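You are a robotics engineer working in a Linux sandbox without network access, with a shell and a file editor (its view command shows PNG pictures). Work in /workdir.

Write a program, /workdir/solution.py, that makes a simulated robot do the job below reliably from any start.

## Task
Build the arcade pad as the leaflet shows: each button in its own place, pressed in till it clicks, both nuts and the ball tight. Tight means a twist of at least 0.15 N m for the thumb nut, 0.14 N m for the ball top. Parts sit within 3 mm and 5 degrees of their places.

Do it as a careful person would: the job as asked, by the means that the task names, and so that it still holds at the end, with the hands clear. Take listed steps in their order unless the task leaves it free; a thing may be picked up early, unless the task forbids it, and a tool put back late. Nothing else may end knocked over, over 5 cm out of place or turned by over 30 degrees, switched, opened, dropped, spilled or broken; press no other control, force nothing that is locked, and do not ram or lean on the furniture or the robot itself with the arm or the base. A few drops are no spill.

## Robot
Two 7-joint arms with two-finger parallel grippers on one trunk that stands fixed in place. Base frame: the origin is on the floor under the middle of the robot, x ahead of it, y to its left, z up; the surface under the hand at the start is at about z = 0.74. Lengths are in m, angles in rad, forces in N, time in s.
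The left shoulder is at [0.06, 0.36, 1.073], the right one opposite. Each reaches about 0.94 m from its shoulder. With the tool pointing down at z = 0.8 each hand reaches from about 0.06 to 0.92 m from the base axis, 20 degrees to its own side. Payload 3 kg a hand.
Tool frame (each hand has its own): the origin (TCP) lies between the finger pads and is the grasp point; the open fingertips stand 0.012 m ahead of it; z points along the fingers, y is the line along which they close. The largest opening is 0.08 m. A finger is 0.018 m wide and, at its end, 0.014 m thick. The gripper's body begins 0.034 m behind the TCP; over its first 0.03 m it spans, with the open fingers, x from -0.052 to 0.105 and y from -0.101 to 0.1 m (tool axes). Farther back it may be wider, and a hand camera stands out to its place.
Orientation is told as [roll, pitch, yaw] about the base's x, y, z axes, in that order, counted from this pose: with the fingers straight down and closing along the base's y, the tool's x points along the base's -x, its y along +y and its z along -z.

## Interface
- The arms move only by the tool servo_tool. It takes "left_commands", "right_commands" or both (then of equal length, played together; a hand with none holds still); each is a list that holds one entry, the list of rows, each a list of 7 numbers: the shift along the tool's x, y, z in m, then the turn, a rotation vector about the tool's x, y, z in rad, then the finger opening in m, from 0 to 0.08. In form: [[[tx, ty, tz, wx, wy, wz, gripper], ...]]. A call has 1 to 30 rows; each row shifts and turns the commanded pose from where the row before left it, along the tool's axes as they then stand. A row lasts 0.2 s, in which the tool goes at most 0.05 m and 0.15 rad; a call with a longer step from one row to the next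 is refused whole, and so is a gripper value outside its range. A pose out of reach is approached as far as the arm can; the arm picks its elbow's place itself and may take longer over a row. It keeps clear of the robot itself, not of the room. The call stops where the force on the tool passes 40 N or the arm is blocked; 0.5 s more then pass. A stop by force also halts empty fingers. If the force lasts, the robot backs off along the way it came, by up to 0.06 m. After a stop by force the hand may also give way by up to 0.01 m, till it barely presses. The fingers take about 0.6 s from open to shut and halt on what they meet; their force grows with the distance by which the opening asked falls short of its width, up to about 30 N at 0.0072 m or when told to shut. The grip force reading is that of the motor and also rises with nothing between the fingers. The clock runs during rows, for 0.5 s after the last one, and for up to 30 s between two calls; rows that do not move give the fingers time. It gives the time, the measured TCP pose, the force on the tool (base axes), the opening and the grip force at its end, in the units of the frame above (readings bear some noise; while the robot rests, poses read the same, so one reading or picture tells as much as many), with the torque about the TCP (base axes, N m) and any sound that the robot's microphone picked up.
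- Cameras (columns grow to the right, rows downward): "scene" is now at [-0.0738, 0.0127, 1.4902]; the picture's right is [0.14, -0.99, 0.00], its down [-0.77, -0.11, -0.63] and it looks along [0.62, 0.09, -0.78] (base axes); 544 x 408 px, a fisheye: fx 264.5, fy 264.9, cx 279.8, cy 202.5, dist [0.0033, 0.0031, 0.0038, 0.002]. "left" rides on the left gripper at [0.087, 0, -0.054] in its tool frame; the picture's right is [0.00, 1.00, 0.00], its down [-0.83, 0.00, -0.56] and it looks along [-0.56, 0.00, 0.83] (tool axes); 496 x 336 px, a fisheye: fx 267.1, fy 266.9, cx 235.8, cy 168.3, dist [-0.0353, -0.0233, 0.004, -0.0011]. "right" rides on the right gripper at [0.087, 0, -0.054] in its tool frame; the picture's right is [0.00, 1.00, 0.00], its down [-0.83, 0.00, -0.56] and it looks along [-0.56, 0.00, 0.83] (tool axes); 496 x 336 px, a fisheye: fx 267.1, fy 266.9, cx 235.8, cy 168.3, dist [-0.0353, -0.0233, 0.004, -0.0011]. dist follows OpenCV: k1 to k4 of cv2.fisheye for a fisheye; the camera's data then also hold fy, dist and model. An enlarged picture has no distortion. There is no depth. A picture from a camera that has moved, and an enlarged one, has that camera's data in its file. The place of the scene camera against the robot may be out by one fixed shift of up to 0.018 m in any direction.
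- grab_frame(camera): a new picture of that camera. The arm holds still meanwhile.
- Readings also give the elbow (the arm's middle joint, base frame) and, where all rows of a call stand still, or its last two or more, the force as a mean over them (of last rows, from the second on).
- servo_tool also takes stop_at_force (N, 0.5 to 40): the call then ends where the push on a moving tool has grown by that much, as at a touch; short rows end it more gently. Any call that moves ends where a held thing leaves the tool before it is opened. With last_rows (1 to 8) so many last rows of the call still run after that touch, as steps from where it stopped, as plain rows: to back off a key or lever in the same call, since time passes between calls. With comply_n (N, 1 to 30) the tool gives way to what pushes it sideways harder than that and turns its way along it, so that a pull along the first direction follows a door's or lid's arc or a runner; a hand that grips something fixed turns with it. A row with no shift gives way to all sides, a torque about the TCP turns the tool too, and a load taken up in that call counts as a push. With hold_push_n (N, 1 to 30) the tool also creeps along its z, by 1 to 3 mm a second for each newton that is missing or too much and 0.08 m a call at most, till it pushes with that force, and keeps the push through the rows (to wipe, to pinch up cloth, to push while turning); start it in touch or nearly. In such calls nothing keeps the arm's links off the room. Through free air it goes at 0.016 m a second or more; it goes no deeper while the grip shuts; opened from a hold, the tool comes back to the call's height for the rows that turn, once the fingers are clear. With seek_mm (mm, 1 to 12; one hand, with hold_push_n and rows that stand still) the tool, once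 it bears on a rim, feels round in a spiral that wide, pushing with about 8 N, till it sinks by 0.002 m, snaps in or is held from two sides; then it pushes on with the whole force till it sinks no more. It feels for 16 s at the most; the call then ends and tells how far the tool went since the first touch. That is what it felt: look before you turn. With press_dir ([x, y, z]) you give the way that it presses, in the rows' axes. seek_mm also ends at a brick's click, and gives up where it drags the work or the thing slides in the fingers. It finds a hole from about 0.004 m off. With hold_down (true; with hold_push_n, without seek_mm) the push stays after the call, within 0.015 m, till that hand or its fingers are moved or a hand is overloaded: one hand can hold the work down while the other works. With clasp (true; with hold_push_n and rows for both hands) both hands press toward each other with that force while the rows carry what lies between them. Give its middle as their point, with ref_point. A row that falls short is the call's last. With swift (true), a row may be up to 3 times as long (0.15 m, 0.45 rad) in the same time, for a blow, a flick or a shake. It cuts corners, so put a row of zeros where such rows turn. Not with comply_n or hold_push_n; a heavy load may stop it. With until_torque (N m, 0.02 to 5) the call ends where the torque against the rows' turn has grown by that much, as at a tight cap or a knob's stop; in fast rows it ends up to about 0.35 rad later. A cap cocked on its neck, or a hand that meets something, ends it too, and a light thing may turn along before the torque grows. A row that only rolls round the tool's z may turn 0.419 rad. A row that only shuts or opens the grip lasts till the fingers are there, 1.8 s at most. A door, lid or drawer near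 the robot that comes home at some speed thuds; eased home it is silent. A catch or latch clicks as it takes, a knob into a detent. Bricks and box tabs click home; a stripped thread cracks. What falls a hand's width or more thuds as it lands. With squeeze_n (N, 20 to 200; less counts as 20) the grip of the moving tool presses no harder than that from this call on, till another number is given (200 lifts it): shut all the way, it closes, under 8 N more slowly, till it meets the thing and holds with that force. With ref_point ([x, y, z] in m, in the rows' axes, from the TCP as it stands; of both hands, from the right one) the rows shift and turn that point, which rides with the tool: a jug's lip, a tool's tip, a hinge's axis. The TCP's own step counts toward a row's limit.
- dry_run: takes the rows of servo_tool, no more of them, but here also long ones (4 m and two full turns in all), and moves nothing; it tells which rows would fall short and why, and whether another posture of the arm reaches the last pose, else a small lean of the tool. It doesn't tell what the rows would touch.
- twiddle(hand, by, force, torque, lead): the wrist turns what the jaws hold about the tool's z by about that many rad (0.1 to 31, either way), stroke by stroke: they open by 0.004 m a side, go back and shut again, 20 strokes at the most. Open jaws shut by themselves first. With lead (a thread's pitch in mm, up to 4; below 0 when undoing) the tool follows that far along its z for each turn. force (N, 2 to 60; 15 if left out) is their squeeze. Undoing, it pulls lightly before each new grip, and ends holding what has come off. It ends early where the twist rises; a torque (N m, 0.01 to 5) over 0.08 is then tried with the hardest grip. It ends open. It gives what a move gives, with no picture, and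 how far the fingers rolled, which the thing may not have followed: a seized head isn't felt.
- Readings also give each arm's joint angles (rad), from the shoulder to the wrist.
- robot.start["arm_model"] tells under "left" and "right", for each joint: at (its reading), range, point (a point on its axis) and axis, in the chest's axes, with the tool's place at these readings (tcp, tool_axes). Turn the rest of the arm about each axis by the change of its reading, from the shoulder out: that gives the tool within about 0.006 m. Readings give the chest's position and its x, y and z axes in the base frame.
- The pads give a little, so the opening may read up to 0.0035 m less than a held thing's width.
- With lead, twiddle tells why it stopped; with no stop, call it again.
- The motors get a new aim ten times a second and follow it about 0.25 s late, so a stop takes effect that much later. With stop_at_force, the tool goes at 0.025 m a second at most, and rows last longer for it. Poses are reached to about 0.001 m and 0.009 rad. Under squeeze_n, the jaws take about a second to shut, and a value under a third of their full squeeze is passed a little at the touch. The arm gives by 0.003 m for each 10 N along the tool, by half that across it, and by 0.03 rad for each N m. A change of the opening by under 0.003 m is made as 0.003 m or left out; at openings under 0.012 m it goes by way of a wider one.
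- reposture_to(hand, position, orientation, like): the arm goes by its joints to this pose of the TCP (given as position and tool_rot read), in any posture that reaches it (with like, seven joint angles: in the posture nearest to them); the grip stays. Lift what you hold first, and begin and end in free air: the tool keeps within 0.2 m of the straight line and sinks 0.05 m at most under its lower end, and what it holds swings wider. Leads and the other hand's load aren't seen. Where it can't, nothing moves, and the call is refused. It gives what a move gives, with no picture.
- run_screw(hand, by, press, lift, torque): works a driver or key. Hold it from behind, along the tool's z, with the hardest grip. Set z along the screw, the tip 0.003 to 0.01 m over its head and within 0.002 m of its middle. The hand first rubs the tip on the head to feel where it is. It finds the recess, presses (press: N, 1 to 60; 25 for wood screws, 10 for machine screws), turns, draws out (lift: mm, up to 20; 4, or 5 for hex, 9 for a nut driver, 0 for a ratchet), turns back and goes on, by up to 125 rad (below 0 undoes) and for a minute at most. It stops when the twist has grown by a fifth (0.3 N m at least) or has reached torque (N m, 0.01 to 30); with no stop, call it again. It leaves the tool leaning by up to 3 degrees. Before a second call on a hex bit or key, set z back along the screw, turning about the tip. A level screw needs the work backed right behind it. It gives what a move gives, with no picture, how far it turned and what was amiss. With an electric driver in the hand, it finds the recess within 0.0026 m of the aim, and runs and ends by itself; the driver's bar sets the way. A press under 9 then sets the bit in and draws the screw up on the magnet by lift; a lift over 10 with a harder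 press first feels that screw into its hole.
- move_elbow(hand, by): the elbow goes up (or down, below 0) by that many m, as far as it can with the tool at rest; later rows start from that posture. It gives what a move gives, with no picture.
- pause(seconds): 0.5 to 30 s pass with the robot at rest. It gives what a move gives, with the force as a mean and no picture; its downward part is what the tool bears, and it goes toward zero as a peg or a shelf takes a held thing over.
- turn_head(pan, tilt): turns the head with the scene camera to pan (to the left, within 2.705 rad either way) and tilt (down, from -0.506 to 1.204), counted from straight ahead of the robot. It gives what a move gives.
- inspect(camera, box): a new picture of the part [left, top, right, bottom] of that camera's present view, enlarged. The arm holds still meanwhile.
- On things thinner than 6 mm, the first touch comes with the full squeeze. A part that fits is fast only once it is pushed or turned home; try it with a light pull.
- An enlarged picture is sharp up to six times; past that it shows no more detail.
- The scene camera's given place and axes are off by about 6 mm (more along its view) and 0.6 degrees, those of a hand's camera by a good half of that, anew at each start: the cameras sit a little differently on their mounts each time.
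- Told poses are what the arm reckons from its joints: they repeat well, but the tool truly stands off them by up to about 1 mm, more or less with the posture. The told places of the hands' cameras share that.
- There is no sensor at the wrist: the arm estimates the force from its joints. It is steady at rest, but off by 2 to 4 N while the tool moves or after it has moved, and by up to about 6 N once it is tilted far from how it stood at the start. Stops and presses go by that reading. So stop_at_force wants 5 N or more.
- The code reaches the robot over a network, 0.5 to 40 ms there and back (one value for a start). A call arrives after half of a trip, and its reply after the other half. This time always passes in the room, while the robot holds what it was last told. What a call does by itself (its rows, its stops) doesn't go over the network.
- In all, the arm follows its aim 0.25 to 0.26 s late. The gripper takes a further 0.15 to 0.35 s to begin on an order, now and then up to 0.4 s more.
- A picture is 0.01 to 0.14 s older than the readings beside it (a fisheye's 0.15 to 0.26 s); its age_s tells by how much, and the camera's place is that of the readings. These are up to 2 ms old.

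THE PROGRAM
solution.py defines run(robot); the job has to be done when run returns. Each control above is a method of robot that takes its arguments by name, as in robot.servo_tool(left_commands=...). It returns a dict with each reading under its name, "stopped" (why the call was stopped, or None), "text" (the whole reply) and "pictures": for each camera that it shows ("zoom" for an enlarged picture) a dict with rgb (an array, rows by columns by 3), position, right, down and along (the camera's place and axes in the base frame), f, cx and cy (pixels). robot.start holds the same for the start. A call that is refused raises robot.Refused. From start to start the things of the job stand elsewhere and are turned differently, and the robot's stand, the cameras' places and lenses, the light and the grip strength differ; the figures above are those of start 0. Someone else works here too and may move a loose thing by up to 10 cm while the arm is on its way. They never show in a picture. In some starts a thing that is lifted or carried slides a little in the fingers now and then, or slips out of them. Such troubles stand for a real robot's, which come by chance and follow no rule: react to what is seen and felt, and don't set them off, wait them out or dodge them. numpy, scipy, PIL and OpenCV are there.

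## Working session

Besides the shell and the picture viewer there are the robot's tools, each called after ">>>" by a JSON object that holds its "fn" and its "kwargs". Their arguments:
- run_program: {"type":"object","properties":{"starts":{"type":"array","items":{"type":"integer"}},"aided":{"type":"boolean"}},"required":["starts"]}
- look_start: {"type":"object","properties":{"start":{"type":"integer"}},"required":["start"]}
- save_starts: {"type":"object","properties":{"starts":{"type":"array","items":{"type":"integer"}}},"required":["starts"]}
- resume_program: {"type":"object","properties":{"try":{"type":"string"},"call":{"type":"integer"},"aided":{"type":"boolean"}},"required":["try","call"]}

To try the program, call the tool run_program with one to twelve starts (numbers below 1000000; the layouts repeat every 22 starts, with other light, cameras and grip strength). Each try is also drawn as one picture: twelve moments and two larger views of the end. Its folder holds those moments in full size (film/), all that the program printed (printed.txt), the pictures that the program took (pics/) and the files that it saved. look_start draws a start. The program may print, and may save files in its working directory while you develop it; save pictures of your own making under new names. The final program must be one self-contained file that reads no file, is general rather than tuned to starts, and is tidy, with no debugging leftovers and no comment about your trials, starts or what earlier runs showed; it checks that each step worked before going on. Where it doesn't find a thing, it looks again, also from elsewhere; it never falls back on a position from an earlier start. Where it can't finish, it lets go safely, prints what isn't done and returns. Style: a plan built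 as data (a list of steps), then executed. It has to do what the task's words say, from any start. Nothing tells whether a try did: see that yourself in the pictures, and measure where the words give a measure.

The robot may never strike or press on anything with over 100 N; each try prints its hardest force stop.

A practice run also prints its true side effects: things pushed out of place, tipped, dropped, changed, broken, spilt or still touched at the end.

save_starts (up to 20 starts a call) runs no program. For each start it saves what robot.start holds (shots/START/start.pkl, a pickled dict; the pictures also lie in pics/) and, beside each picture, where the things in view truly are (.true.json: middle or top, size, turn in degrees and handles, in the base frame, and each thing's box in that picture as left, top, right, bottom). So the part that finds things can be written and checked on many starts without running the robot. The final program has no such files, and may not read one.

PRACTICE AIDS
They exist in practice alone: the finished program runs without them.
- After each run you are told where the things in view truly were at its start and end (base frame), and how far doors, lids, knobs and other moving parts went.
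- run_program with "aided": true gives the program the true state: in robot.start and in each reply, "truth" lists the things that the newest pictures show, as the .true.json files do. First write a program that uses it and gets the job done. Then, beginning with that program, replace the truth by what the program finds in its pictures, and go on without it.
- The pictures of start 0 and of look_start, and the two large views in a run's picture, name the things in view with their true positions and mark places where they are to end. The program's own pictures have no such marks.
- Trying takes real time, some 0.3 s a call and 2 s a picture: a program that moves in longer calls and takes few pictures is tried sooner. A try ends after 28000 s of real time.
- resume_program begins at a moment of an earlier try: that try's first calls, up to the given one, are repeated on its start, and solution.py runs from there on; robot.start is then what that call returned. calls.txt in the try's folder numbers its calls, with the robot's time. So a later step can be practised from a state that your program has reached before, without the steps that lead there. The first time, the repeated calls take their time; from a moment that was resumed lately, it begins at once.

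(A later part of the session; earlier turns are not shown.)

```bash
cd /workdir; cat src/h_job.py
```

```text
# ---------------------------------------------------------------- the work

TABLE_HEIGHT = 0.74
SURVEY = ((0.16, 0.04, 0.3), (-0.07, 0.04, 0.4), (-0.07, 0.36, 0.4), (0.15, 0.34, 0.4))
SECOND_SURVEY = ((0.05, 0.2, 0.2), (-0.15, 0.2, 0.3), (0.0, 0.52, 0.3), (0.2, 0.2, 0.1))
CASE_SLACK = (3 * MM, 3 * MM, 2 * MM, 0.003, 0.003, 0.01)
REACHES = (1.5, 1, 0.6, 0.4)
PROBES = ((0, 0), (1.2, 0), (-1.2, 0), (0, 1.2), (0, -1.2), (2.2, 0), (-2.2, 0))
TIGHTENING_TORQUE = 0.2
THREAD_PITCH = 1.0
PROUD = 1.8 * MM
ATTEMPTS = 6


@dataclass
class Step:
    name: str
    kind: Kind
    colour: str
    place: tuple            # x, y and z of the seat in the case's frame, mm
    fasten: object          # the method of Job that makes it fast


class Job:
    def __init__(self, robot, plan):
        self.hands = [Hand(robot, "right"), Hand(robot, "left")]
        self.bench = Bench([Part(step.name, step.kind, step.colour) for step in plan])
        self.hand = self.hands[1]   # the one at work; the other one waits at its home
        self.part = None            # the one last picked up

    # ---- moving about

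    def travel(self, hand, target):
        if hand is not self.hand:
            self.travel(self.hand, self.hand.home)
            self.hand = hand
        hand.raise_elbow()
        *over, target = plan_route(hand, target, self.bench.obstacles())
        hand.move(*over)
        hand.raise_elbow()
        hand.move(target, stride=0.02)

    def view_of(self, hand, point, distance, half_width, yaw=0.0, lean=0.3):
        for farther in np.arange(6) * 0.03:
            tool = hand.aimed_at(point, distance + farther, yaw, lean)
            if gaps(hand.skin(tool, WIDE_OPEN), self.bench.obstacles()).min() > 20 * MM:
                break
        self.travel(hand, tool)
        return hand.look(point, half_width)

    def nearest_hand(self, point):
        return min(self.hands, key=lambda hand: norm(point - hand.shoulder))

    # ---- finding things

    def prepare(self):
        """Finds the case, sets both cameras right on it, and finds the parts."""
        bench, views, heights = self.bench, [], []
        self.find_case(self.hands[0])
        for hand in self.hands:
            self.travel(hand, hand.aimed_at(bench.case[:3, 3], 0.265))
            bench.case = hand.calibrate(bench.case)
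            heights.append(bench.case[2, 3])
            log("calibrated", hand.name, bench.case[:3, 3] * 1000, hand.camera_error[:3, 3] * 1000)  #DBG
            views += self.survey(hand, SURVEY)
        bench.case = upright(*bench.case[:2, 3], np.mean(heights), heading(bench.case))
        bench.note_leaflet(self.view_of(self.hand, carry(bench.case, (0.33, 0, 0.05)), 0.42, 0.3, lean=-0.45))
        bench.identify(views)
        if bench.missing():
            log("missing", [part.name for part in self.bench.missing()])  #DBG
            views += [view for hand in self.hands for view in self.survey(hand, SECOND_SURVEY)]
            for part in bench.parts:
                part.frame = None
            bench.identify(views)
        bench.note_layout(views)
        self.tell_apart([part for part in bench.parts if part.colour == "red" and part.kind is not SLEEVE])
        self.find_lost()

    def tell_apart(self, parts):
        """Settles by a close look at each which is which of parts that are alike from afar."""
        frames, ratings = [], []
        for seen in sorted((part for part in parts if part.frame is not None), key=lambda part: -part.frame[1, 3]):
            middle, screens = seen.kind.middle(seen.frame), self.bench.screens(seen)
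            hand = self.nearest_hand(middle)
            views = [self.view_of(hand, middle, 0.2, 35 * MM, hand.bearing(middle), 0)]
            frames.append([settle(views, part.kind, seen.frame, screens) for part in parts])
            ratings.append([likeness(views, part.kind, None, frame, screens) for part, frame in zip(parts, frames[-1])])
        log("apart", np.array(ratings).tolist())  #DBG
        for part in parts:
            part.frame = None
        for place, which in zip(*linear_sum_assignment(np.reshape(ratings, (-1, len(parts))), maximize=True)):
            parts[which].frame = frames[place][which]
            if ratings[place][which] < SURE:
                parts[which].lose(frames[place][which])

    def find_case(self, hand):
        level = TABLE_HEIGHT + CASE_HEIGHT
        for y, yaws in product((0.05, 0.2, -0.1), (span(0.2, 0.02), span(np.pi, 0.02))):
            point = np.array([0.68, y, level])
            view = self.view_of(hand, point, 0.36, 0.3, lean=0.2)
            for _, guess in Plan(view, point, 0.4, 3 * MM).scan(CASE_FACE.rows, yaws, 2):
                found = sight_case(view, guess, self.bench.built_on)
                log("case?", found.frame[:3, 3] * 1000, heading(found.frame), found.support)  #DBG
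                if found.support > 0.65:
                    self.bench.place_case(found.frame)
                    return
        raise Trouble("the case is not to be seen")

    def survey(self, hand, stations):
        return [self.view_of(hand, carry(self.bench.case, (x, y * hand.side, -CASE_HEIGHT)), 0.32, 0.3, lean=lean)
                for x, y, lean in stations]

    def examine(self, part, trace):
        """Looks closely from three sides for a part that may lie near this pose, turned in any way."""
        middle = trace[:3, 3] + UP * 10 * MM
        hand, half_width = self.nearest_hand(middle), part.kind.frame_size + 30 * MM
        views = [self.view_of(hand, middle, 0.22, half_width, hand.bearing(middle) + hand.handed * swing, lean)
                 for swing, lean in ((0.6, 0.1), (-0.9, 0.45), (-2.3, 0))]
        self.bench.place_near(views, part, trace)

    def sweeps(self, part):
        """Sets of views in which to seek a part: round the place where it was last seen, then all over."""
        if part.last_seen is not None:
            near = np.r_[part.last_seen[:2], self.bench.table]
            hand = self.nearest_hand(near)
            yield [self.view_of(hand, near, 0.3, 0.25, hand.bearing(near) + hand.handed * swing, 0.3) for swing in (0.4, -1.9)]
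        for stations, hand in product((SURVEY, SECOND_SURVEY), sorted(self.hands, key=lambda hand: hand is not self.hand)):
            yield self.survey(hand, stations)

    def look_for(self, part):
        for views in self.sweeps(part):
            self.bench.confirm(views)
            traces = [trace for trace in self.bench.traces(views, part)
                      if any(hand.may_reach(trace[:3, 3]) for hand in self.hands)]
            log("   traces", part.name, [np.round(trace[:3, 3] * 1000).tolist() for trace in traces], part.last_seen)  #DBG
            for trace in traces[:3]:
                self.examine(part, trace)
                if part.frame is not None:
                    return
        raise Trouble(f"the {part.name} is not to be seen")

    def find_lost(self):
        for part in self.bench.missing():
            if part.last_seen is not None:
                with suppress(Trouble):
                    self.look_for(part)

    def find_again(self, part, frame):
        """Finds a part that has just been left about here."""
        part.lose(frame)
        middle = part.kind.middle(frame)
        self.examine(part, upright(*middle[:2], self.bench.surface(middle), heading(frame)))
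        if part.frame is None:
            self.look_for(part)

    def see_case(self, hand, point, screens=()):
        """The case's pose as the hand's camera sees it from where it is."""
        bench = self.bench
        view, screens = hand.look(point, 0.13), [*bench.built(), *screens]
        found = fit([view], CASE, bench.case, CASE_SLACK, (2, 1.2, 0.8, 0.5), screens)
        if found.support < 0.6:
            steps = [(*shift, 0, 0, yaw) for shift in plane_steps(12 * MM, MM) for yaw in span(0.04, 0.008)]
            guess = search([view], CASE, bench.case, steps, MM, screens).frame
            found = max(found, fit([view], CASE, guess, CASE_SLACK, (2, 1.2, 0.8, 0.5), screens), key=lambda f: f.support)
        keep(CASE, found.frame, screens)  #DBG
        log("   case", difference(found.frame, bench.case) * 1000, found.support)  #DBG
        if found.support < 0.45:
            self.find_case(hand)
            raise Trouble("the case has moved")
        bench.place_case(found.frame)
        return found.frame

    def see_load(self, hand):
        """Measures how the held part sits in the fingers; gives its pose."""
        kind, screens = hand.load.kind, self.bench.built()
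        view = hand.look(kind.middle(hand.tool @ hand.hold), kind.frame_size)
        expected, spin = hand.tool @ hand.hold, 0.05 if kind.period else 0
        found = fit([view], kind.shape, expected, (2 * MM, 2 * MM, 0.1 * MM, 0.002, 0.002, spin), REACHES, screens)
        log("   load", hand.tool[:3, :3].T @ difference(found.frame, expected)[:3] * 1000, found.support)  #DBG
        if found.support < 0.85:
            sway = 0 if kind is BALL else 0.05
            across, hinge, along = hand.tool[:3, :3].T
            steps = [(*(across * x + along * z), *hinge * angle)
                     for x, z, angle in product(span(8 * MM, MM), span(10 * MM, MM), span(6, 1) * sway)]
            guesses = expected, search([view], kind.shape, expected, steps, MM, screens).frame
            slid = max((fit([view], kind.shape, guess, (2 * MM, 2 * MM, 2 * MM, sway, sway, spin), REACHES, screens)
                        for guess in guesses), key=lambda option: option.support)
            log("   slid?", np.ravel(difference(slid.frame, expected).reshape(2, 3) @ hand.tool[:3, :3]) * 1000, slid.support)  #DBG
            found = slid if slid.support > found.support + 0.1 else found
        keep(kind.shape, found.frame, screens)  #DBG
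        if found.support < 0.45:
            raise Trouble(f"the {hand.load.name} does not sit right in the fingers")
        hand.hold = inverse(hand.tool) @ found.frame
        return found.frame

    def see_seated(self, part):
        """The part's pose relative to its seat, or None where it is not there."""
        hand, kind, seat = self.hand, part.kind, part.seat
        frame = self.see_case(hand, carry(self.bench.case, seat[:3, 3])) @ seat
        view = hand.look(kind.middle(frame), kind.frame_size)
        screens = [(CASE_BODY, frame @ inverse(seat)), *self.bench.built(part)] if kind is not LEVER else []
        guess = search([view], kind.shape, frame, np.outer(np.arange(-1, kind.entered + 1, 0.5), UP * MM), MM, screens).frame
        slack = (0.5 * MM, 0.5 * MM, 2 * MM, 0.004, 0.004, 0.02 if kind.period else 0)
        found = fit([view], kind.shape, guess, slack, REACHES, screens)
        keep(kind.shape, found.frame, screens)  #DBG
        log("   seated", part.name, difference(found.frame, frame) * 1000, found.support)  #DBG
        offset = inverse(frame) @ found.frame
        return offset if found.support > 0.5 and norm(offset[:2, 3]) < 2.5 * MM else None

    def height_of(self, part):
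        offset = self.see_seated(part)
        if offset is None:
            raise Trouble(f"the {part.name} is not in its place")
        return offset[2, 3]

    # ---- handling

    def pick_up(self, transfer):
        hand, part, kind, bench = transfer.hand, transfer.part, transfer.part.kind, self.bench
        hand.opening, tool_in_part = transfer.grasp.opening, inverse(transfer.grasp.hold)
        hand.snags.append(transfer.source @ tool_in_part)
        self.travel(hand, raised(hand.snags[-1], HOVER))
        view = hand.look(kind.middle(transfer.source), kind.frame_size + 3 * MM)
        frame = settle([view], kind, transfer.source, bench.screens(part))
        part.lose(frame)
        rating = likeness([view], kind, None, frame, bench.screens())
        keep(kind.shape, frame, bench.screens())  #DBG
        log("   pick", difference(frame, transfer.source) * 1000, rating)  #DBG
        if rating < RECOGNISED:
            raise Trouble(f"the {part.name} has been moved")
        tool = frame @ tool_in_part
        hand.move(raised(tool, HOVER - 15 * MM), stride=5 * MM)
        on_surface = carry(tool, UP * FINGERTIP)[2] < bench.surface(frame[:3, 3]) + 1.5 * MM
        hand.feel(raised(tool, 8 * MM), stride=4 * MM, force=8)
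        if not hand.stopped:
            hand.feel(raised(tool, -4 * MM * on_surface), stride=(1 if on_surface else 4) * MM, force=5 if on_surface else 8)
        if hand.tool[2, 3] > tool[2, 3] + 2 * MM:
            log("   blocked", difference(hand.tool, tool) * 1000, hand.force, hand.reply[hand.name + "_moment"], hand.elbow, hand.reply[hand.name + "_joint angles"])  #DBG
            raise Trouble(f"something is in the way at the {part.name}")
        hold = inverse(hand.tool) @ frame
        hand.grip(0)
        log("   grip", hand.width * 1000, difference(hand.tool, tool) * 1000)  #DBG
        if not -7 < hand.width / MM - kind.width < 1.5:
            raise Trouble(f"the {part.name} is not between the fingers")
        hand.snags.pop()
        self.part = hand.load = part
        hand.hold = nudged(hold, (0, -carry(hold, UP * kind.waist * MM)[1], 0))
        hand.move(raised(tool, HOVER), stride=0.012)

    def slide_clear(self, part):
        """Draws a part along under the fingertips, to where the fingers fit in beside it; tells whether it could."""
        kind, obstacles, shift = part.kind, self.bench.obstacles(part), plan_slide(self.hands, self.bench, part)
        if shift is None:
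            return False
        top = kind.middle(part.frame) + UP * MM * (kind.radius if kind.lying and tilt(part.frame) > LEVEL else kind.height / 2)
        options = []
        for hand, yaw, (lean, aside) in product(self.hands, np.arange(4) * np.pi / 2, ((0, 0), (0, 4), (-0.3, 0), (0.3, 0))):
            tool = tool_pose(top + unit(shift) * aside * MM, heading(part.frame) + yaw, lean) @ pose(-UP * FINGERTIP)
            efforts = [strain(hand, raised(end, 4 * MM), 0, obstacles, HOVER) for end in (tool, nudged(tool, shift))]
            options.append((sum(efforts) + 4 * abs(lean) + 0.3 * aside, hand, tool))
        effort, hand, tool = min(options, key=lambda option: option[0])
        if effort == np.inf:
            return False
        hand.opening = 0
        self.travel(hand, raised(tool, HOVER))
        hand.move(raised(tool, 15 * MM), stride=0.012)
        if not hand.feel(raised(tool, -10 * MM)):
            hand.play(hand.still(5) + hand.rows([nudged(hand.tool, shift)], max(MM, norm(shift) / 22)), hold_push_n=6)
        hand.move(raised(hand.tool, 15 * MM), stride=5 * MM)
        hand.back_off(HOVER - 15 * MM)
        hand.grip(WIDE_OPEN)
        log("   slid", part.frame[:3, 3] * 1000, shift * 1000)  #DBG
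        self.find_again(part, nudged(part.frame, shift))
        return True

    def shift_case(self, part, seat):
        """Pushes the case away from a part that it hems in, or first clears the way for that; tells whether it did."""
        bench, shift = self.bench, plan_case_shift(self.hands, self.bench, part, seat)
        if shift is None:
            return False
        case = nudged(bench.case, shift)
        blocking = [other for other in bench.loose() if in_way_of(case, [(other.kind.shape, other.frame)])]
        if not blocking:
            self.push_case(shift)
            return True
        removal = easiest(plan_removal(self.hands, bench, other, case[:3, 3]) for other in blocking)
        log("   in the way", [other.name for other in blocking], removal.effort)  #DBG
        if removal.part:
            self.pick_up(removal)
            self.put_down(removal.hand, removal.spot @ removal.turn)
        return removal.part is not None

    def push_case(self, shift):
        """Pushes the case along the table with the sides of the open fingers."""
        away = unit(shift)
        hand, tool = plan_push(self.hands, self.bench, shift)
        hand.opening = WIDE_OPEN
        self.travel(hand, raised(tool, HOVER))
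        if not hand.feel(raised(tool, 20 * MM), tool, stride=4 * MM, force=8):
            raise Trouble("something is in the way beside the case")
        hand.feel(nudged(tool, shift + away * PUSH_GAP), stride=2 * MM, force=30)
        log("   pushed", hand.name, shift * 1000, difference(hand.tool, tool) * 1000, hand.force, hand.stopped)  #DBG
        self.bench.case = nudged(self.bench.case, away * max(0, (hand.tool - tool)[:3, 3] @ away - PUSH_GAP))
        hand.feel(nudged(hand.tool, -away * 1.5 * PUSH_GAP), stride=3 * MM, force=20)
        hand.back_off(HOVER)
        self.find_case(hand)

    def let_go(self, hand, seated=False):
        hand.grip(opening_for(hand.load.kind, 2.5 if seated else 5))
        hand.load = None
        hand.move(raised(hand.tool, HOVER - 15 * MM), stride=0.012)

    def put_down(self, hand, goal):
        part = hand.load
        self.travel(hand, raised(goal @ inverse(hand.hold), 30 * MM))
        with suppress(Trouble):
            self.see_load(hand)
        hand.feel(raised(goal @ inverse(hand.hold), -4 * MM), stride=2 * MM, force=6)
        frame = hand.tool @ hand.hold
        log("   down", difference(frame, goal) * 1000, np.degrees(tilt(goal)))  #DBG
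        self.let_go(hand)
        part.frame = upright(*frame[:2, 3], self.bench.table, heading(frame)) if tilt(frame) < LEVEL else frame

    def put_aside(self, hand):
        """Sets the held part down on the table, as near by as there is room."""
        bench, part = self.bench, hand.load
        spots = free_spots(bench, part, lambda point: -0.2 * norm(point - hand.tool[:3, 3]), 6)
        grasp, obstacles = Grasp(hand.hold, opening_for(part.kind, 5), 0), bench.obstacles()
        _, goal = best_rest(hand, part.kind, grasp, rests(hand, part.kind, spots, obstacles), obstacles)
        if goal is None:
            raise Trouble(f"there is no room to put the {part.name} down")
        self.put_down(hand, goal)

    def put_in(self, hand, seat):
        """Lines the held part up over its seat and guides it in, feeling round if it meets a rim."""
        bench, kind = self.bench, hand.load.kind
        high, low = kind.stations

        def tool_at(height, aside=(0, 0)):
            return raised(case @ seat, height * MM) @ inverse(hand.hold) @ pose((aside[0] * MM, aside[1] * MM, 0))

        def measure():
            frame = self.see_load(hand)
            seen = self.see_case(hand, carry(bench.case, seat[:3, 3]), [(kind.shape, frame)])
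            log("   off", difference(frame, seen @ seat) * 1000)  #DBG
            return seen

        case = bench.case
        self.travel(hand, tool_at(high))
        case = measure()
        if kind.threaded and tilt(tool_at(0) @ pose(rotation=FINGERS_DOWN)) > 0.04:
            raise Trouble(f"the {hand.load.name} is askew in the fingers")
        hand.feel(tool_at(high - 3), tool_at(low), stride=3 * MM, force=8)
        for aside in PROBES:
            case = measure()
            hand.feel(tool_at(low - 2, aside), tool_at(kind.release, aside), force=7)
            height = (hand.tool @ hand.hold - case @ seat)[2, 3] / MM
            log("   in", aside, height, hand.force, hand.stopped[:40])  #DBG
            if height < kind.entered:
                return
            hand.move(tool_at(max(low, height + 3)), stride=2 * MM)
        raise Trouble(f"the {hand.load.name} does not go in")

    def attend(self, part):
        """Brings an empty hand over a part that is in its seat, as if it had just let go of it."""
        frame, obstacles = self.bench.case @ part.seat, self.bench.obstacles(part)
        options = [(*best_turn(hand, part.kind, grasp, frame, obstacles, True), hand, grasp)
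                   for hand, grasp in product(self.hands, grasps(part.kind, True, False))]
        _, spin, hand, grasp = min(options, key=lambda option: option[0] + option[3].effort)
        hand.opening, hand.hold = grasp.opening, inverse(spin @ inverse(grasp.hold))
        self.travel(hand, raised(frame @ inverse(hand.hold), HOVER))

    # ---- fastening

    def leave(self, part):
        if self.hand.load:
            self.let_go(self.hand, seated=True)

    def screw_tight(self, part):
        hand, kind, tries_at_bottom = self.hand, part.kind, 0
        straight = tool_pose(UP * (kind.waist * MM + FINGERTIP - kind.bite * MM), hand.yaw(hand.tool) - heading(self.bench.case))

        def tool_at(height):
            return raised(self.bench.case @ part.seat @ straight, height)

        for _ in range(10):
            if not hand.load:
                height = self.height_of(part)
                tries_at_bottom += height < 0.8 * MM
                if height < 1.2 * MM and tries_at_bottom >= 3:
                    break
                hand.move(tool_at(25 * MM), tool_at(max(0, height)), stride=6 * MM)
            hand.call("twiddle", hand=hand.name, by=31, force=15, torque=TIGHTENING_TORQUE, lead=THREAD_PITCH)
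            log("   twiddle", difference(hand.tool, tool_at(0))[:3] * 1000, hand.reply.get("fingers rolled"), hand.reply.get("strokes"), hand.twist)  #DBG
            tries_at_bottom = 3 if "torque asked" in hand.stopped else tries_at_bottom
            hand.load, hand.opening = None, opening_for(kind, 6)
            hand.unwind()
            hand.move(pose(hand.tool[:3, 3], tool_at(0)[:3, :3]), tool_at(35 * MM), stride=8 * MM)
        else:
            raise Trouble(f"the {part.name} does not get tight")
        if kind is NUT:
            hand.move(tool_at(25 * MM), tool_at(0), stride=6 * MM)
            hand.grip(0)
            hand.roll(1.2, 0.12)
            hand.grip(opening_for(kind, 6))
            hand.move(raised(hand.tool, 35 * MM), stride=8 * MM)

    def click_in(self, part):
        hand = self.hand
        self.leave(part)
        self.height_of(part)
        top = carry(self.bench.case @ part.seat, UP * part.kind.height * MM)
        touch = pose(top - hand.tool[:3, 2] * FINGERTIP, hand.tool[:3, :3])
        hand.grip(0)
        hand.move(raised(touch, 10 * MM), stride=0.012)
        for force in (27, 35):
            if not self.clicked():
                hand.feel(raised(touch, -25 * MM), stride=2 * MM, force=force)
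                log("   press", difference(hand.tool, touch)[:3] * 1000, hand.force)  #DBG
                hand.move(raised(touch, 10 * MM), stride=0.012)
        hand.opening = opening_for(part.kind, 7)
        hand.move(raised(touch, 30 * MM), stride=8 * MM)
        if not self.clicked():
            raise Trouble(f"the {part.name} does not click")

    def clicked(self):
        return any("snap" in sound for hand in self.hands for sound in hand.sounds)

    # ---- the steps

    def deliver(self, step, seat):
        """Brings a part for this step into its seat; the hand still holds it then."""
        bench, hands = self.bench, self.hands
        for _ in range(12):
            fitting = [part for part in bench.parts if part.name == step.name and part.seat is None]
            if all(part.frame is None for part in fitting):
                self.look_for(fitting[0])
            fitting = [part for part in fitting if part.frame is not None]
            transfer = plan_fetch(hands, bench, fitting, seat)
            if transfer.part is None and any(self.slide_clear(part) for part in fitting if part.toppled or part.kind.rest):
                continue
            if transfer.effort > HARD_EFFORT and any(self.shift_case(part, seat) for part in fitting):
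                continue
            if transfer.part is None:
                transfer = easiest(plan_clearing(hands, bench, part, seat) for part in fitting)
            if transfer.part is None:
                break
            log(transfer.part.name, transfer.hand.name, "effort", transfer.effort, "lean", np.arctan2(transfer.grasp.hold[0, 2], -transfer.grasp.hold[2, 2]), "from", transfer.source[:2, 3], "relay" if transfer.spot is not None else "")  #DBG
            self.pick_up(transfer)
            if transfer.spot is None:
                self.put_in(transfer.hand, seat @ transfer.turn)
                transfer.part.seat = seat
                return
            self.put_down(transfer.hand, transfer.spot @ transfer.turn)
            if tilt(transfer.source) > LEVEL:
                self.find_again(transfer.part, transfer.part.frame)
        raise Trouble(f"no hand can bring the {step.name} to its place")

    def free_hand(self):
        """Takes the working hand up out of a mishap and sets down what it still holds."""
        hand, part = self.hand, self.hand.load
        hand.play(hand.still(3))
        if part and (part.seat is not None or hand.width < (part.kind.width - 7) * MM):
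            part.lose(hand.tool)
            hand.load = None
        if not hand.load:
            hand.grip(hand.width + 10 * MM)
        hand.back_off(HOVER)
        if hand.load:
            self.put_aside(hand)

    def recover(self, step, seat):
        """Frees the working hand and finds what has got lost; tells whether the seat is taken."""
        part, held = self.part, self.hand.load
        self.free_hand()
        if held and held.frame is not None:
            self.find_again(held, held.frame)
        if part and part.frame is None and part.name == step.name:
            if part.seat is not None or norm((part.last_seen - carry(self.bench.case, seat[:3, 3]))[:2]) < 30 * MM:
                part.seat = seat
                self.attend(part)
                offset = self.see_seated(part)
                if offset is not None and offset[2, 3] < (PROUD if step.fasten is Job.leave else part.kind.entered * MM):
                    return True
                part.seat = None
                part.lose(self.hand.tool)
        self.find_lost()
        return False

    def begin(self):
        for attempt in range(3):
            try:
                if attempt:
                    self.free_hand()
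                return self.prepare()
            except Trouble as trouble:
                reason = trouble
                print(f"Setback while looking round: {trouble}.")
                log("TROUBLE", trouble)  #DBG
        raise reason

    def carry_out(self, step):
        seat, self.part = pose(np.array(step.place) * MM), None
        for hand in self.hands:
            hand.sounds.clear()
        for attempt in range(ATTEMPTS):
            dump(self)  #DBG
            try:
                if not attempt or not self.recover(step, seat):
                    self.deliver(step, seat)
                step.fasten(self, self.part)
                if self.height_of(self.part) > PROUD:
                    raise Trouble(f"the {step.name} stands proud of its place")
                return
            except Trouble as trouble:
                reason = trouble
                print(f"Setback with the {step.name}: {trouble}.")
                log("TROUBLE", trouble)  #DBG
        raise reason

    def withdraw(self):
        """Leaves both hands empty and clear of the work."""
        for _ in range(3):
            try:
                self.free_hand()
                return self.travel(self.hand, self.hand.home)
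            except Trouble as trouble:
                print(f"Setback while withdrawing: {trouble}.")


# ---------------------------------------------------------------- the leaflet

PLAN = [
    Step("lever unit", LEVER, "grey", (*LEVER_AT, -20.2), Job.leave),
    Step("lever plate", PLATE, "grey", (*LEVER_AT, 0), Job.leave),
    *(Step("thumb nut", NUT, "brass", (*stud, 5), Job.screw_tight) for stud in STUDS),
    *(Step(f"small {colour} button", SMALL_BUTTON, colour, (*hole, -20), Job.click_in)
      for colour, hole in zip(("white", "white", "orange"), SMALL_HOLES)),
    *(Step(f"large {colour} button", LARGE_BUTTON, colour, (*hole, -20), Job.click_in)
      for colour, hole in zip(("red", "red", "yellow", "yellow", "green", "green", "blue", "blue"), LARGE_HOLES)),
    Step("shaft sleeve", SLEEVE, "red", (*LEVER_AT, 0), Job.leave),
    Step("dust washer", WASHER, "black", (*LEVER_AT, 5), Job.leave),
    Step("ball top", BALL, "red", (*LEVER_AT, 40.3), Job.screw_tight),
]


def run(robot):
    job, done = Job(robot, PLAN), 0
    try:
        job.begin()
        for step in PLAN:
            job.carry_out(step)
            done += 1
        print("The arcade pad is built.")
    except Exception as trouble:
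        print(f"Stopped: {trouble}. Not done:", ", ".join(step.name for step in PLAN[done:]))
    job.withdraw()
```

```bash
cd /workdir; cat src/e_hand.py src/d_parts.py
```

```text
# ---------------------------------------------------------------- one arm with its gripper and camera

FINGERS_DOWN = np.diag([-1.0, 1.0, -1.0])
FINGERTIP = 12 * MM
FINGER_HALF_WIDTH = 9 * MM
WIDE_OPEN = 0.08
PALM = Block((-21, -101, -100), (21, 101, -34))
HOUSING = np.vstack([PALM.skin(9 * MM), Block((21, -17, -85), (110, 17, -48)).skin(9 * MM),
                     Block((-52, -35, -85), (-21, 35, -45)).skin(9 * MM),
                     *(circle(0, 0, z, radius, 15)[:, :3] for z, radius in ((-105, 46), (-130, 90), (-170, 90), (-240, 60)))])
WRIST = np.vstack([circle(0, 0, 62 * np.sin(angle), 62 * np.cos(angle), 15)[:, :3] for angle in span(1.4, 0.35)])


def tool_pose(position, yaw=0.0, lean=0.0):
    """Fingers down; lean raises the camera, which at yaw 0 is on the robot's side of the fingers."""
    return pose(position, turn(z=yaw) @ turn(y=lean) @ FINGERS_DOWN)


def finger_blocks(opening):
    half = opening / MM / 2
    blocks = []
    for wide, inner, outer, back, front in ((9, 0, 14, -6, 12), (10.5, 5, 20, -16, -5), (11, 10, 27, -45, -16)):
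        blocks.append(Block((-wide, half + inner, back), (wide, half + outer, front)))
        blocks.append(Block((-wide, -half - outer, back), (wide, -half - inner, front)))
    return blocks


@lru_cache
def finger_skin(opening):
    return np.vstack([block.skin(5 * MM) for block in finger_blocks(opening)])


class Hand:
    def __init__(self, robot, name):
        self.robot, self.name = robot, name
        self.opening = WIDE_OPEN
        self.sounds = []
        self.load = None    # the part in the fingers
        self.hold = None    # its pose in the tool frame
        self.snags = []     # the poses at which it has failed to take a part
        model = robot.start["arm_model"][name]
        joints, ahead = np.array(model["point"]), np.array(model["tool_axes"][2])
        self.handed = -np.sign(ahead @ model["axis"][-1])   # whether the last joint counts as yaw does
        self.mid_twist = self.handed * np.mean(model["range"][-1])
        self.note(robot.start)
        self.shoulder = joints[0] + robot.start["chest position"]
        self.side = np.sign(self.shoulder[1])
        self.limbs = norm(joints[3] - joints[1]), norm(joints[4] - joints[3])
        self.arm_length = sum(self.limbs)
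        self.kink = np.arccos(abs(unit(joints[4] - joints[3]) @ model["axis"][4]))
        self.first_angles = self.angles
        self.wrist_back = (model["tcp"] - joints[4]) @ ahead
        self.wrist_aside = norm(np.cross(model["tcp"] - joints[4], ahead))
        self.picture = robot.start["pictures"][name]
        self.mount = inverse(self.tool) @ told_frame(self.picture)
        self.camera_error = np.eye(4)
        self.home = tool_pose(self.shoulder + (0.39, 0.17 * self.side, -0.02))

    def note(self, reply):
        rotation = Rotation.from_euler("xyz", reply[self.name + "_tool_rot"]).as_matrix()
        self.tool = pose(reply[self.name + "_position"], rotation @ FINGERS_DOWN)
        self.width = reply[self.name + "_gripper_width"]
        self.force = np.array(reply[self.name + "_wrist_force"])  #DBG
        self.angles = list(reply[self.name + "_joint angles"])
        self.twist = self.handed * self.angles[-1]
        self.elbow = np.array(reply[self.name + "_elbow"])
        self.stopped = reply["stopped"] or ""
        self.sounds.append(str(reply.get("heard", "")))
        self.reply = reply; SHOT[1] = reply.get('clock', 0)  #DBG
        if reply.get("heard") or (self.stopped and "as much as was asked" not in self.stopped): log("   !!", self.name, reply.get("heard"), self.stopped[:170])  #DBG

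    def call(self, control, **arguments):
        try:
            self.note(getattr(self.robot, control)(**arguments))
        except self.robot.Refused as refusal:
            raise Trouble(f"{control} was refused: {refusal}") from None

    def bearing(self, point):
        return np.arctan2(*(point - self.shoulder)[1::-1])

    def wrist(self, tool):
        """The middle of the wrist when the arm stretches out to this tool pose."""
        ahead = tool[:3, 2]
        flange = tool[:3, 3] - ahead * self.wrist_back
        inward = self.shoulder - flange
        return flange + unit(inward - ahead * (inward @ ahead)) * self.wrist_aside

    def spare_reach(self, tool):
        return self.arm_length - norm(self.wrist(tool) - self.shoulder)

    def wrist_bend(self, tool):
        """The angle by which the fingers point down from the line of the forearm, with the elbow up."""
        (upper, fore), reach = self.limbs, self.wrist(tool) - self.shoulder
        corner = np.arccos(min(1, (reach @ reach + fore ** 2 - upper ** 2) / (2 * norm(reach) * fore)))
        slope = self.kink + corner - np.arcsin(unit(reach)[2])
        return np.arctan2(-tool[2, 2], tool[:3, 2] @ unit(reach * (1, 1, 0))) - slope

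    def may_reach(self, point):
        return norm(point - self.shoulder) < self.arm_length + self.wrist_back + 0.05

    def drawn_in(self, tool):
        """The pose, brought back toward the shoulder if it is out of reach."""
        return nudged(tool, unit((self.shoulder - tool[:3, 3]) * (1, 1, 0)) * max(0, 2 * MM - self.spare_reach(tool)))

    def yaw(self, tool):
        """The tool's yaw, unwrapped into the range of the wrist."""
        middle = self.bearing(tool[:3, 3]) + self.mid_twist
        return middle + wrap(np.arctan2(-tool[0, 1], tool[1, 1]) - middle)

    def skin(self, tool, opening):
        """Points on the outside of the hand and the wrist."""
        return np.vstack([carry(tool, finger_skin(round(opening, 3))), carry(tool, HOUSING), self.wrist(tool) + WRIST])

    def path(self, start, target, stride):
        """Poses along a straight line, turning the way that the wrist can and drawn in where reach ends."""
        yaws = [self.yaw(start), self.yaw(target)]
        if abs(yaws[1] - yaws[0]) > 6:
            yaws[1] = yaws[0] + wrap(yaws[1] - yaws[0])
        first, last = (turn(z=-yaw) @ end[:3, :3] for yaw, end in zip(yaws, (start, target)))
        spin = Rotation.from_matrix(last @ first.T).as_rotvec()
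        shift = target[:3, 3] - start[:3, 3]
        count = int(max(norm(shift) / stride, (abs(yaws[1] - yaws[0]) + norm(spin)) / 0.14)) + 1
        poses = []
        for part in np.arange(1, count) / count:
            way = pose(start[:3, 3] + shift * part, turn(z=np.interp(part, (0, 1), yaws)) @ turn(*spin * part) @ first)
            poses.append(self.drawn_in(way) if self.spare_reach(way) < 0 else way)
        return poses + [target]

    def rows(self, targets, stride):
        rows, now = [], self.tool
        for target in targets:
            for way in self.path(now, target, stride):
                step = inverse(now) @ way
                rows.append([*step[:3, 3], *Rotation.from_matrix(step[:3, :3]).as_rotvec(), self.opening])
                now = way
            rows += self.still(1)
        return rows

    def still(self, count):
        return [[0, 0, 0, 0, 0, 0, self.opening]] * count

    def play(self, rows, **options):
        """Runs rows of servo_tool; tells whether they ran to their end."""
        for first in range(0, len(rows), 30):
            chunk = np.array(rows[first:first + 30], float).tolist()
            self.call("servo_tool", **{self.name + "_commands": [chunk]}, **options)
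            if self.stopped:
                return False
        return True

    def move(self, *targets, stride=0.035):
        if not self.play(self.rows(targets, stride) + self.still(2)):
            raise Trouble(f"the {self.name} hand {self.stopped}")
        miss = difference(targets[-1], self.tool)
        if norm(miss[:3]) > 3 * MM or norm(miss[3:]) > 0.03: log("   short", self.name, miss * 1000, self.reply[self.name + "_joint angles"], [l for l in self.reply["text"].split("\n") if "reach" in l or "row" in l])  #DBG
        if norm(miss[:3]) > 8 * MM or norm(miss[3:]) > 0.08:
            raise Trouble(f"the {self.name} hand fell short")

    def feel(self, *targets, stride=MM, force=5.0):
        """Moves slowly till something is touched; tells whether the way was free."""
        free = self.play(self.rows(targets, stride) + self.still(2), stop_at_force=force)
        if not free:
            self.play(self.still(2))
        return free

    def grip(self, opening):
        self.opening = min(opening, WIDE_OPEN)
        self.play(self.still(6))

    def raise_elbow(self):
        """Brings the elbow back over the line from the shoulder to the wrist, if it has strayed."""
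        sideways = unit(np.cross(UP, self.wrist(self.tool) - self.shoulder))
        if abs((self.elbow - self.shoulder) @ sideways) > 0.07:
            before = self.elbow  #DBG
            self.call("move_elbow", hand=self.name, by=0.3)
            log("   elbow", before, self.elbow, (self.elbow - self.shoulder) @ sideways)  #DBG

    def roll(self, angle, step=0.4, **options):
        count = int(abs(angle) / step) + 1
        return self.play([[0, 0, 0, 0, 0, angle / count, self.opening]] * count + self.still(2), **options)

    def unwind(self):
        """Takes the wrist's last joint away from its ends."""
        excess = self.twist - np.clip(self.twist, self.mid_twist - 1.6, self.mid_twist + 1.6)
        self.roll(excess)
        self.raise_elbow()

    def back_off(self, height):
        """Goes straight up as far as it can, and untwists the arm for what comes next."""
        self.play(self.rows([self.drawn_in(raised(self.tool, height))], 0.012) + self.still(2))
        if abs(self.angles[4]) > 2 or abs(self.angles[2]) > 1.3:
            place = self.drawn_in(tool_pose(self.tool[:3, 3] + UP * 0.15))[:3, 3]
            self.call("reposture_to", hand=self.name, position=place.tolist(),
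                      orientation=[0, 0, float(self.bearing(place))], like=self.first_angles)
            log("   reposture", self.angles, self.tool[:3, 3] - place)  #DBG
        if abs(self.twist - self.mid_twist) > 2.6:
            self.unwind()

    @property
    def camera(self):
        """The camera's true frame in the tool frame."""
        return self.mount @ self.camera_error

    def aimed_at(self, point, distance, yaw=0.0, lean=0.0):
        """A tool pose in reach from which the camera looks at a point, as nearly as asked."""
        bearing = self.bearing(point)
        for part in np.linspace(0, 1, 21):
            tool = tool_pose((0, 0, 0), yaw + (bearing - yaw) * part, lean - (lean + 0.45) * part)
            tool = nudged(tool, point - carry(tool @ self.camera, UP * distance))
            if self.spare_reach(tool) > 15 * MM:
                break
        return tool

    def look(self, point, half_width):
        """A picture of the square of that half width (m) round a point."""
        lens = Lens(self.picture, self.tool @ self.camera)
        half = lens.focal[0] * np.arctan2(half_width, norm(point - lens.eye))
        half = np.clip(half, 42, lens.size[1] / 2)
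        centre = np.clip(lens.project(np.asarray(point)), half, lens.size - half)
        box = [int(value) for value in (*(centre - half), *(centre + half))]
        picture = self.robot.inspect(camera=self.name, box=box)["pictures"]["zoom"]
        told = told_frame(picture)
        self.tool = told @ inverse(self.mount)
        SHOT[0] += 1; KEEP[SHOT[0]] = dict(frame=told @ self.camera_error, tool=self.tool, width=self.width, hand=self.name, items=[])  #DBG
        return View(picture, told @ self.camera_error, [(Shape(PALM, *finger_blocks(self.width)), self.tool)])

    def calibrate(self, case):
        """Finds how the camera sits on its mount from five views of the case; gives the case's pose."""
        sights, mounts = [], []
        self.camera_error = np.eye(4)
        for yaw, lean in ((0, 0), (0, 0.55), (0, -0.3), (0.9, 0.15), (-1.7, 0.1)):
            middle = carry(case, (-0.02, 0.02 * self.side, 0))
            self.move(self.aimed_at(middle, 0.265, yaw * self.side, lean))
            read = self.tool
            view = self.look(middle, 0.17)
            mounts.append(inverse(read) @ view.frame)
            found = sight_case(view, case)
            if found.support > 0.7:
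                sights.append((view.frame, inverse(view.frame) @ found.frame))
                case = found.frame
        if len(sights) < 4:
            raise Trouble("the case is not where it was seen")
        corners = np.array([(x, y, 0) for x, y in product((-0.06, 0.06), (-0.08, 0.08))])

        def misfit(values):
            error, placed = nudged(np.eye(4), values[:6]), nudged(case, values[6:])
            gaps = [carry(told @ error @ seen, corners) - carry(placed, corners) for told, seen in sights]
            return np.r_[np.ravel(gaps) / (0.3 * MM), values[:6] / 0.006, placed[:2, 2] / 0.002]

        values = least_squares(misfit, np.zeros(12), x_scale=MM, loss="soft_l1").x
        self.camera_error = nudged(np.eye(4), values[:6])
        self.mount = nudged(self.mount, np.mean([difference(mount, self.mount) for mount in mounts], axis=0))
        return nudged(case, values[6:])


# ---------------------------------------------------------------- the kit
# A part's origin is the middle of its foot. The case's origin is the middle of its top; its x runs
# to the row of small buttons and its y to the lever.

CASE_HEIGHT = 51.5 * MM
LEVER_AT = (0, 95)
STUDS = ((47, 95), (-47, 95))
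SMALL_HOLES = ((68, -45), (68, -85), (68, -125))
LARGE_HOLES = ((-34, -5), (8, -5), (-22, -45), (20, -45), (-22, -85), (20, -85), (-28, -125), (14, -125))

CASE_FACE = Drawing(
    rectangle(0, 0, 0, 90.75, 156.1, spacing=4, sign=-1), rectangle(0, 0, 0, 89.2, 154.08, spacing=4, sign=1),
    rectangle(0, 0, 0, 95, 160, spacing=4), rectangle(*LEVER_AT, 0, 26.75, 26.75, spacing=3),
    *(circle(*at, 0, 11.85, 2.5) for at in SMALL_HOLES), *(circle(*at, 0, 14.93, 2.5) for at in LARGE_HOLES))
CASE_STUDS = [Turned([(0, 0), (3, 0), (3, 13), (2, 14), (0, 14)], at=at) for at in STUDS]
CASE = Shape(CASE_FACE)
CASE_BOX = Block((-95, -160, -52), (95, 160, 0))
CASE_BODY = Shape(CASE_BOX, *CASE_STUDS)
TABLE = Shape(Block((-900, -900, -200), (900, 900, -CASE_HEIGHT / MM)), Block((330, -900, -60), (900, 900, 70)))

LEAFLET_LEAN = np.radians(60)
LEAFLET = Shape(
    Drawing(rectangle(150, 0, 0, 150, 211, spacing=8), rectangle(44.3, -151, 0, 27, 46, spacing=3),
            *(line((x, -202, 0), (x, 202, 0), 8) for x in (94.5, 183)),
            *(line((6, y, 0), (271, y, 0), 8) for y in (-101, 0, 101))),
    Block((-3, -213, -150), (302, 213, 0)))

RACK = Shape(Block((-50, -20, 0), (50, 20, 4)), *(Block((x - 5, -20, 0), (x + 5, 20, 14)) for x in (-28, 28)))
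STAND_TOP = Drawing(rectangle(0, 0, 6, 85, 29))
STAND = Shape(STAND_TOP, Block((-85, -29, 0), (85, 29, 5.5)),
              Turned([(0, 0), (12, 0), (12, 19), (6, 19), (6, 30), (0, 30)]),
              *(Turned([(0, 0), (3, 0), (3, 28), (0, 28)], at=(x, 0)) for x in (-60, 60)))


@dataclass(eq=False)
class Kind:
    """What the parts of one shape have in common; lengths in mm."""
    shape: Shape
    outline: np.ndarray     # a flat edge to seek it by
    painted: np.ndarray     # points that show its colour
    radius: float
    height: float
    width: float            # between the pads that hold it
    waist: float            # the height at which they hold it
    bite: float             # how far the fingertips reach past the waist
    stations: tuple         # the heights over its seat at which it is lined up on the way down
    entered: float          # the height under which it is in
    release: float          # the height down to which it is guided
    threaded: bool = False
    rest: float = 0.0       # its height over the table as it is laid out
    period: float = 0.0     # the turn after which it looks the same; 0 for a round part
    lying: float = 0.0      # its tilt when it lies on its side; 0 if it does not come to lie so
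    most_tilt: float = 0.5  # the greatest tilt at which it is sought
    hub: float = 0.0        # the height at which it is held when it is upside down, if not by the waist

    @property
    def least_bite(self):
        """A bite with which it can still be taken off a flat surface, or out of a hole."""
        return min(1.8, self.waist - 0.7)

    @property
    def frame_size(self):
        """The half width (m) of a picture that shows it whole."""
        return (max(self.radius, self.height / 2) + 12) * MM

    def middle(self, frame):
        return carry(frame, UP * self.height * MM / 2)

    def tipped(self, spot, slant, toward=None):
        """Its pose when it is tipped by that angle (toward the spot's x, or a heading) with its middle over a level spot."""
        toward = heading(spot) if toward is None else toward
        frame = pose(rotation=turn(*turn(z=toward)[:, 1] * slant) @ spot[:3, :3])
        section = carry(frame, self.shape.edges(frame[:3, :3].T @ turn(z=toward)[:, 1] * 10)[:, :3])
        lowest = section[:, 2].min() if self.lying else -self.radius * MM * abs(np.sin(slant)) / 2
        return nudged(frame, spot[:3, 3] - self.middle(frame) * (1, 1, 0) - UP * lowest * (slant != 0))


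def button_kind(body, flange, cap, top):
    dome = [(cap * r, 28 + (top - 28) * z) for r, z in ((1, 0), (0.93, 0.37), (0.7, 0.71), (0.4, 0.92), (0, 1))]
    profile = [(0, 0), (body - 0.8, 0), (body, 0.8), (body, 20), (flange, 20), (flange, 22.4), (flange - 0.5, 23.5),
               (flange - 1.6, 24), (cap, 24), *dome]
    return Kind(Shape(Turned(profile, creases=(1, 4, 8, 9))), circle(0, 0, 22, flange), circle(0, 0, 27, 0.7 * cap),
                radius=flange, height=top, width=2 * flange, waist=22, bite=7,
                stations=(33, 24), entered=16, release=13, lying=np.arctan2(20, flange - body), most_tilt=np.pi, hub=7)


def tube(bore, *outside, creases):
    return Shape(Turned([(bore, 0), *outside, (bore, outside[-1][1]), (bore, 0)], creases))


LARGE_BUTTON = button_kind(14.45, 16.6, 12.07, 31)
SMALL_BUTTON = button_kind(11.45, 13.7, 9.12, 30.5)
LEVER_TOP = np.vstack([rectangle(0, 0, 20.2, 26, 26), circle(0, 0, 20.2, 8.62, 1)])
SHAFT = Turned([(0, 20), (4.43, 20), (4.43, 58.1), (3.7, 58.8), (2.76, 58.8), (2.76, 68.1), (1.8, 69.1), (0, 69.1)])
LEVER = Kind(Shape(Drawing(LEVER_TOP), Block((-25.7, -25.7, 0), (25.7, 25.7, 19.9)), SHAFT), LEVER_TOP, circle(0, 0, 20.2, 18),
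             radius=37, height=69, width=8.9, waist=45, bite=9, stations=(33, 24), entered=3, release=-1.5, period=np.pi / 2)
PLATE_TOP = np.vstack([rectangle(0, 0, 5, 61.9, 27.6), circle(0, 0, 5, 7.8, 1), *(circle(x, 0, 5, 3.7, 1) for x in (-47, 47))])
PLATE = Kind(Shape(Drawing(PLATE_TOP), Block((-61.6, -27.3, 0), (61.6, 27.3, 4.7))), PLATE_TOP, circle(0, 0, 5, 18),
             radius=68, height=5, width=56, waist=2.5, bite=5, stations=(60, 18), entered=11, release=7.5, rest=14, period=np.pi)
NUT = Kind(tube(3.26, (6, 0), (6, 5), (10.46, 5), (10.46, 15), (9.46, 16), creases=(1, 3, 5, 6)),
           np.vstack([circle(0, 0, 15, 10.46), circle(0, 0, 15, 3.26)]), circle(0, 0, 12, 9.3),
           radius=10.5, height=16, width=20.9, waist=10.5, bite=4.5, stations=(22, 13), entered=8.3, release=4,
           threaded=True, lying=np.pi / 2, most_tilt=np.pi, hub=7)
SLEEVE = Kind(tube(4.85, (5.95, 0), (6.75, 0.8), (6.75, 37.2), (5.95, 38), creases=(5,)),
              circle(0, 0, 37, 6.4), circle(0, 0, 34, 5.5),
              radius=6.75, height=38, width=13.5, waist=27, bite=9, stations=(62, 53), entered=3, release=-1.5,
              lying=np.pi / 2, most_tilt=1.7)
WASHER = Kind(tube(7.38, (19, 0), (19, 3), creases=(3,)), circle(0, 0, 2, 19), circle(0, 0, 3, 14),
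              radius=19, height=3, width=38, waist=1.5, bite=4.5, stations=(56, 37), entered=25, release=5.5, rest=20)
BALL = Kind(Shape(Ball(17.4, 15.7)), circle(0, 0, 15.7, 18), circle(0, 0, 15.7, 9),
            radius=17.4, height=33, width=34.8, waist=15.7, bite=9, stations=(22, 13), entered=7.9, release=2,
            threaded=True, lying=np.pi / 2, most_tilt=0)


def sight_case(view, case, built_on=lambda case: ()):
    """The case's pose as a camera sees it whose own place is only roughly known."""
    steps = [(*shift, 0, 0, yaw) for shift in plane_steps(15 * MM, 1.5 * MM) for yaw in span(0.024, 0.008)]
    starts = [nudged(case, unit(case[:3, 3] - view.eye) * depth) for depth in span(20 * MM, 4 * MM)]
    guesses = [search([view], CASE, start, steps, 1.5 * MM, built_on(start)).frame for start in starts]
    slack = (0.01, 0.01, 0.01, 0.02, 0.02, 0.03)
    fits = [fit([view], CASE, guess, slack, (3, 2, 1.2, 0.8), built_on(guess)) for guess in guesses]
    return max(fits, key=lambda found: found.support)
```

```bash
cd /workdir; ls runs/042_start19 runs/042_start19/film; cat runs/042_start19/printed.txt | cut -c1-200
```

```text
runs/042_start19:
calls.txt
film
film.png
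pics
printed.txt
solution.py

runs/042_start19/film:
00_0s.png
01_29s.png
02_58s.png
03_97s.png
04_150s.png
05_190s.png
06_251s.png
07_532s.png
08_744s.png
09_1018s.png
10_1268s.png
11_1562s.png
Setback with the shaft sleeve: no hand can push the case aside.
Setback with the shaft sleeve: no hand can push the case aside.
Setback with the shaft sleeve: no hand can push the case aside.
Setback with the shaft sleeve: no hand can push the case aside.
Setback with the shaft sleeve: no hand can push the case aside.
Setback with the shaft sleeve: no hand can push the case aside.
Stopped: no hand can push the case aside. Not done: shaft sleeve, dust washer, ball top
```

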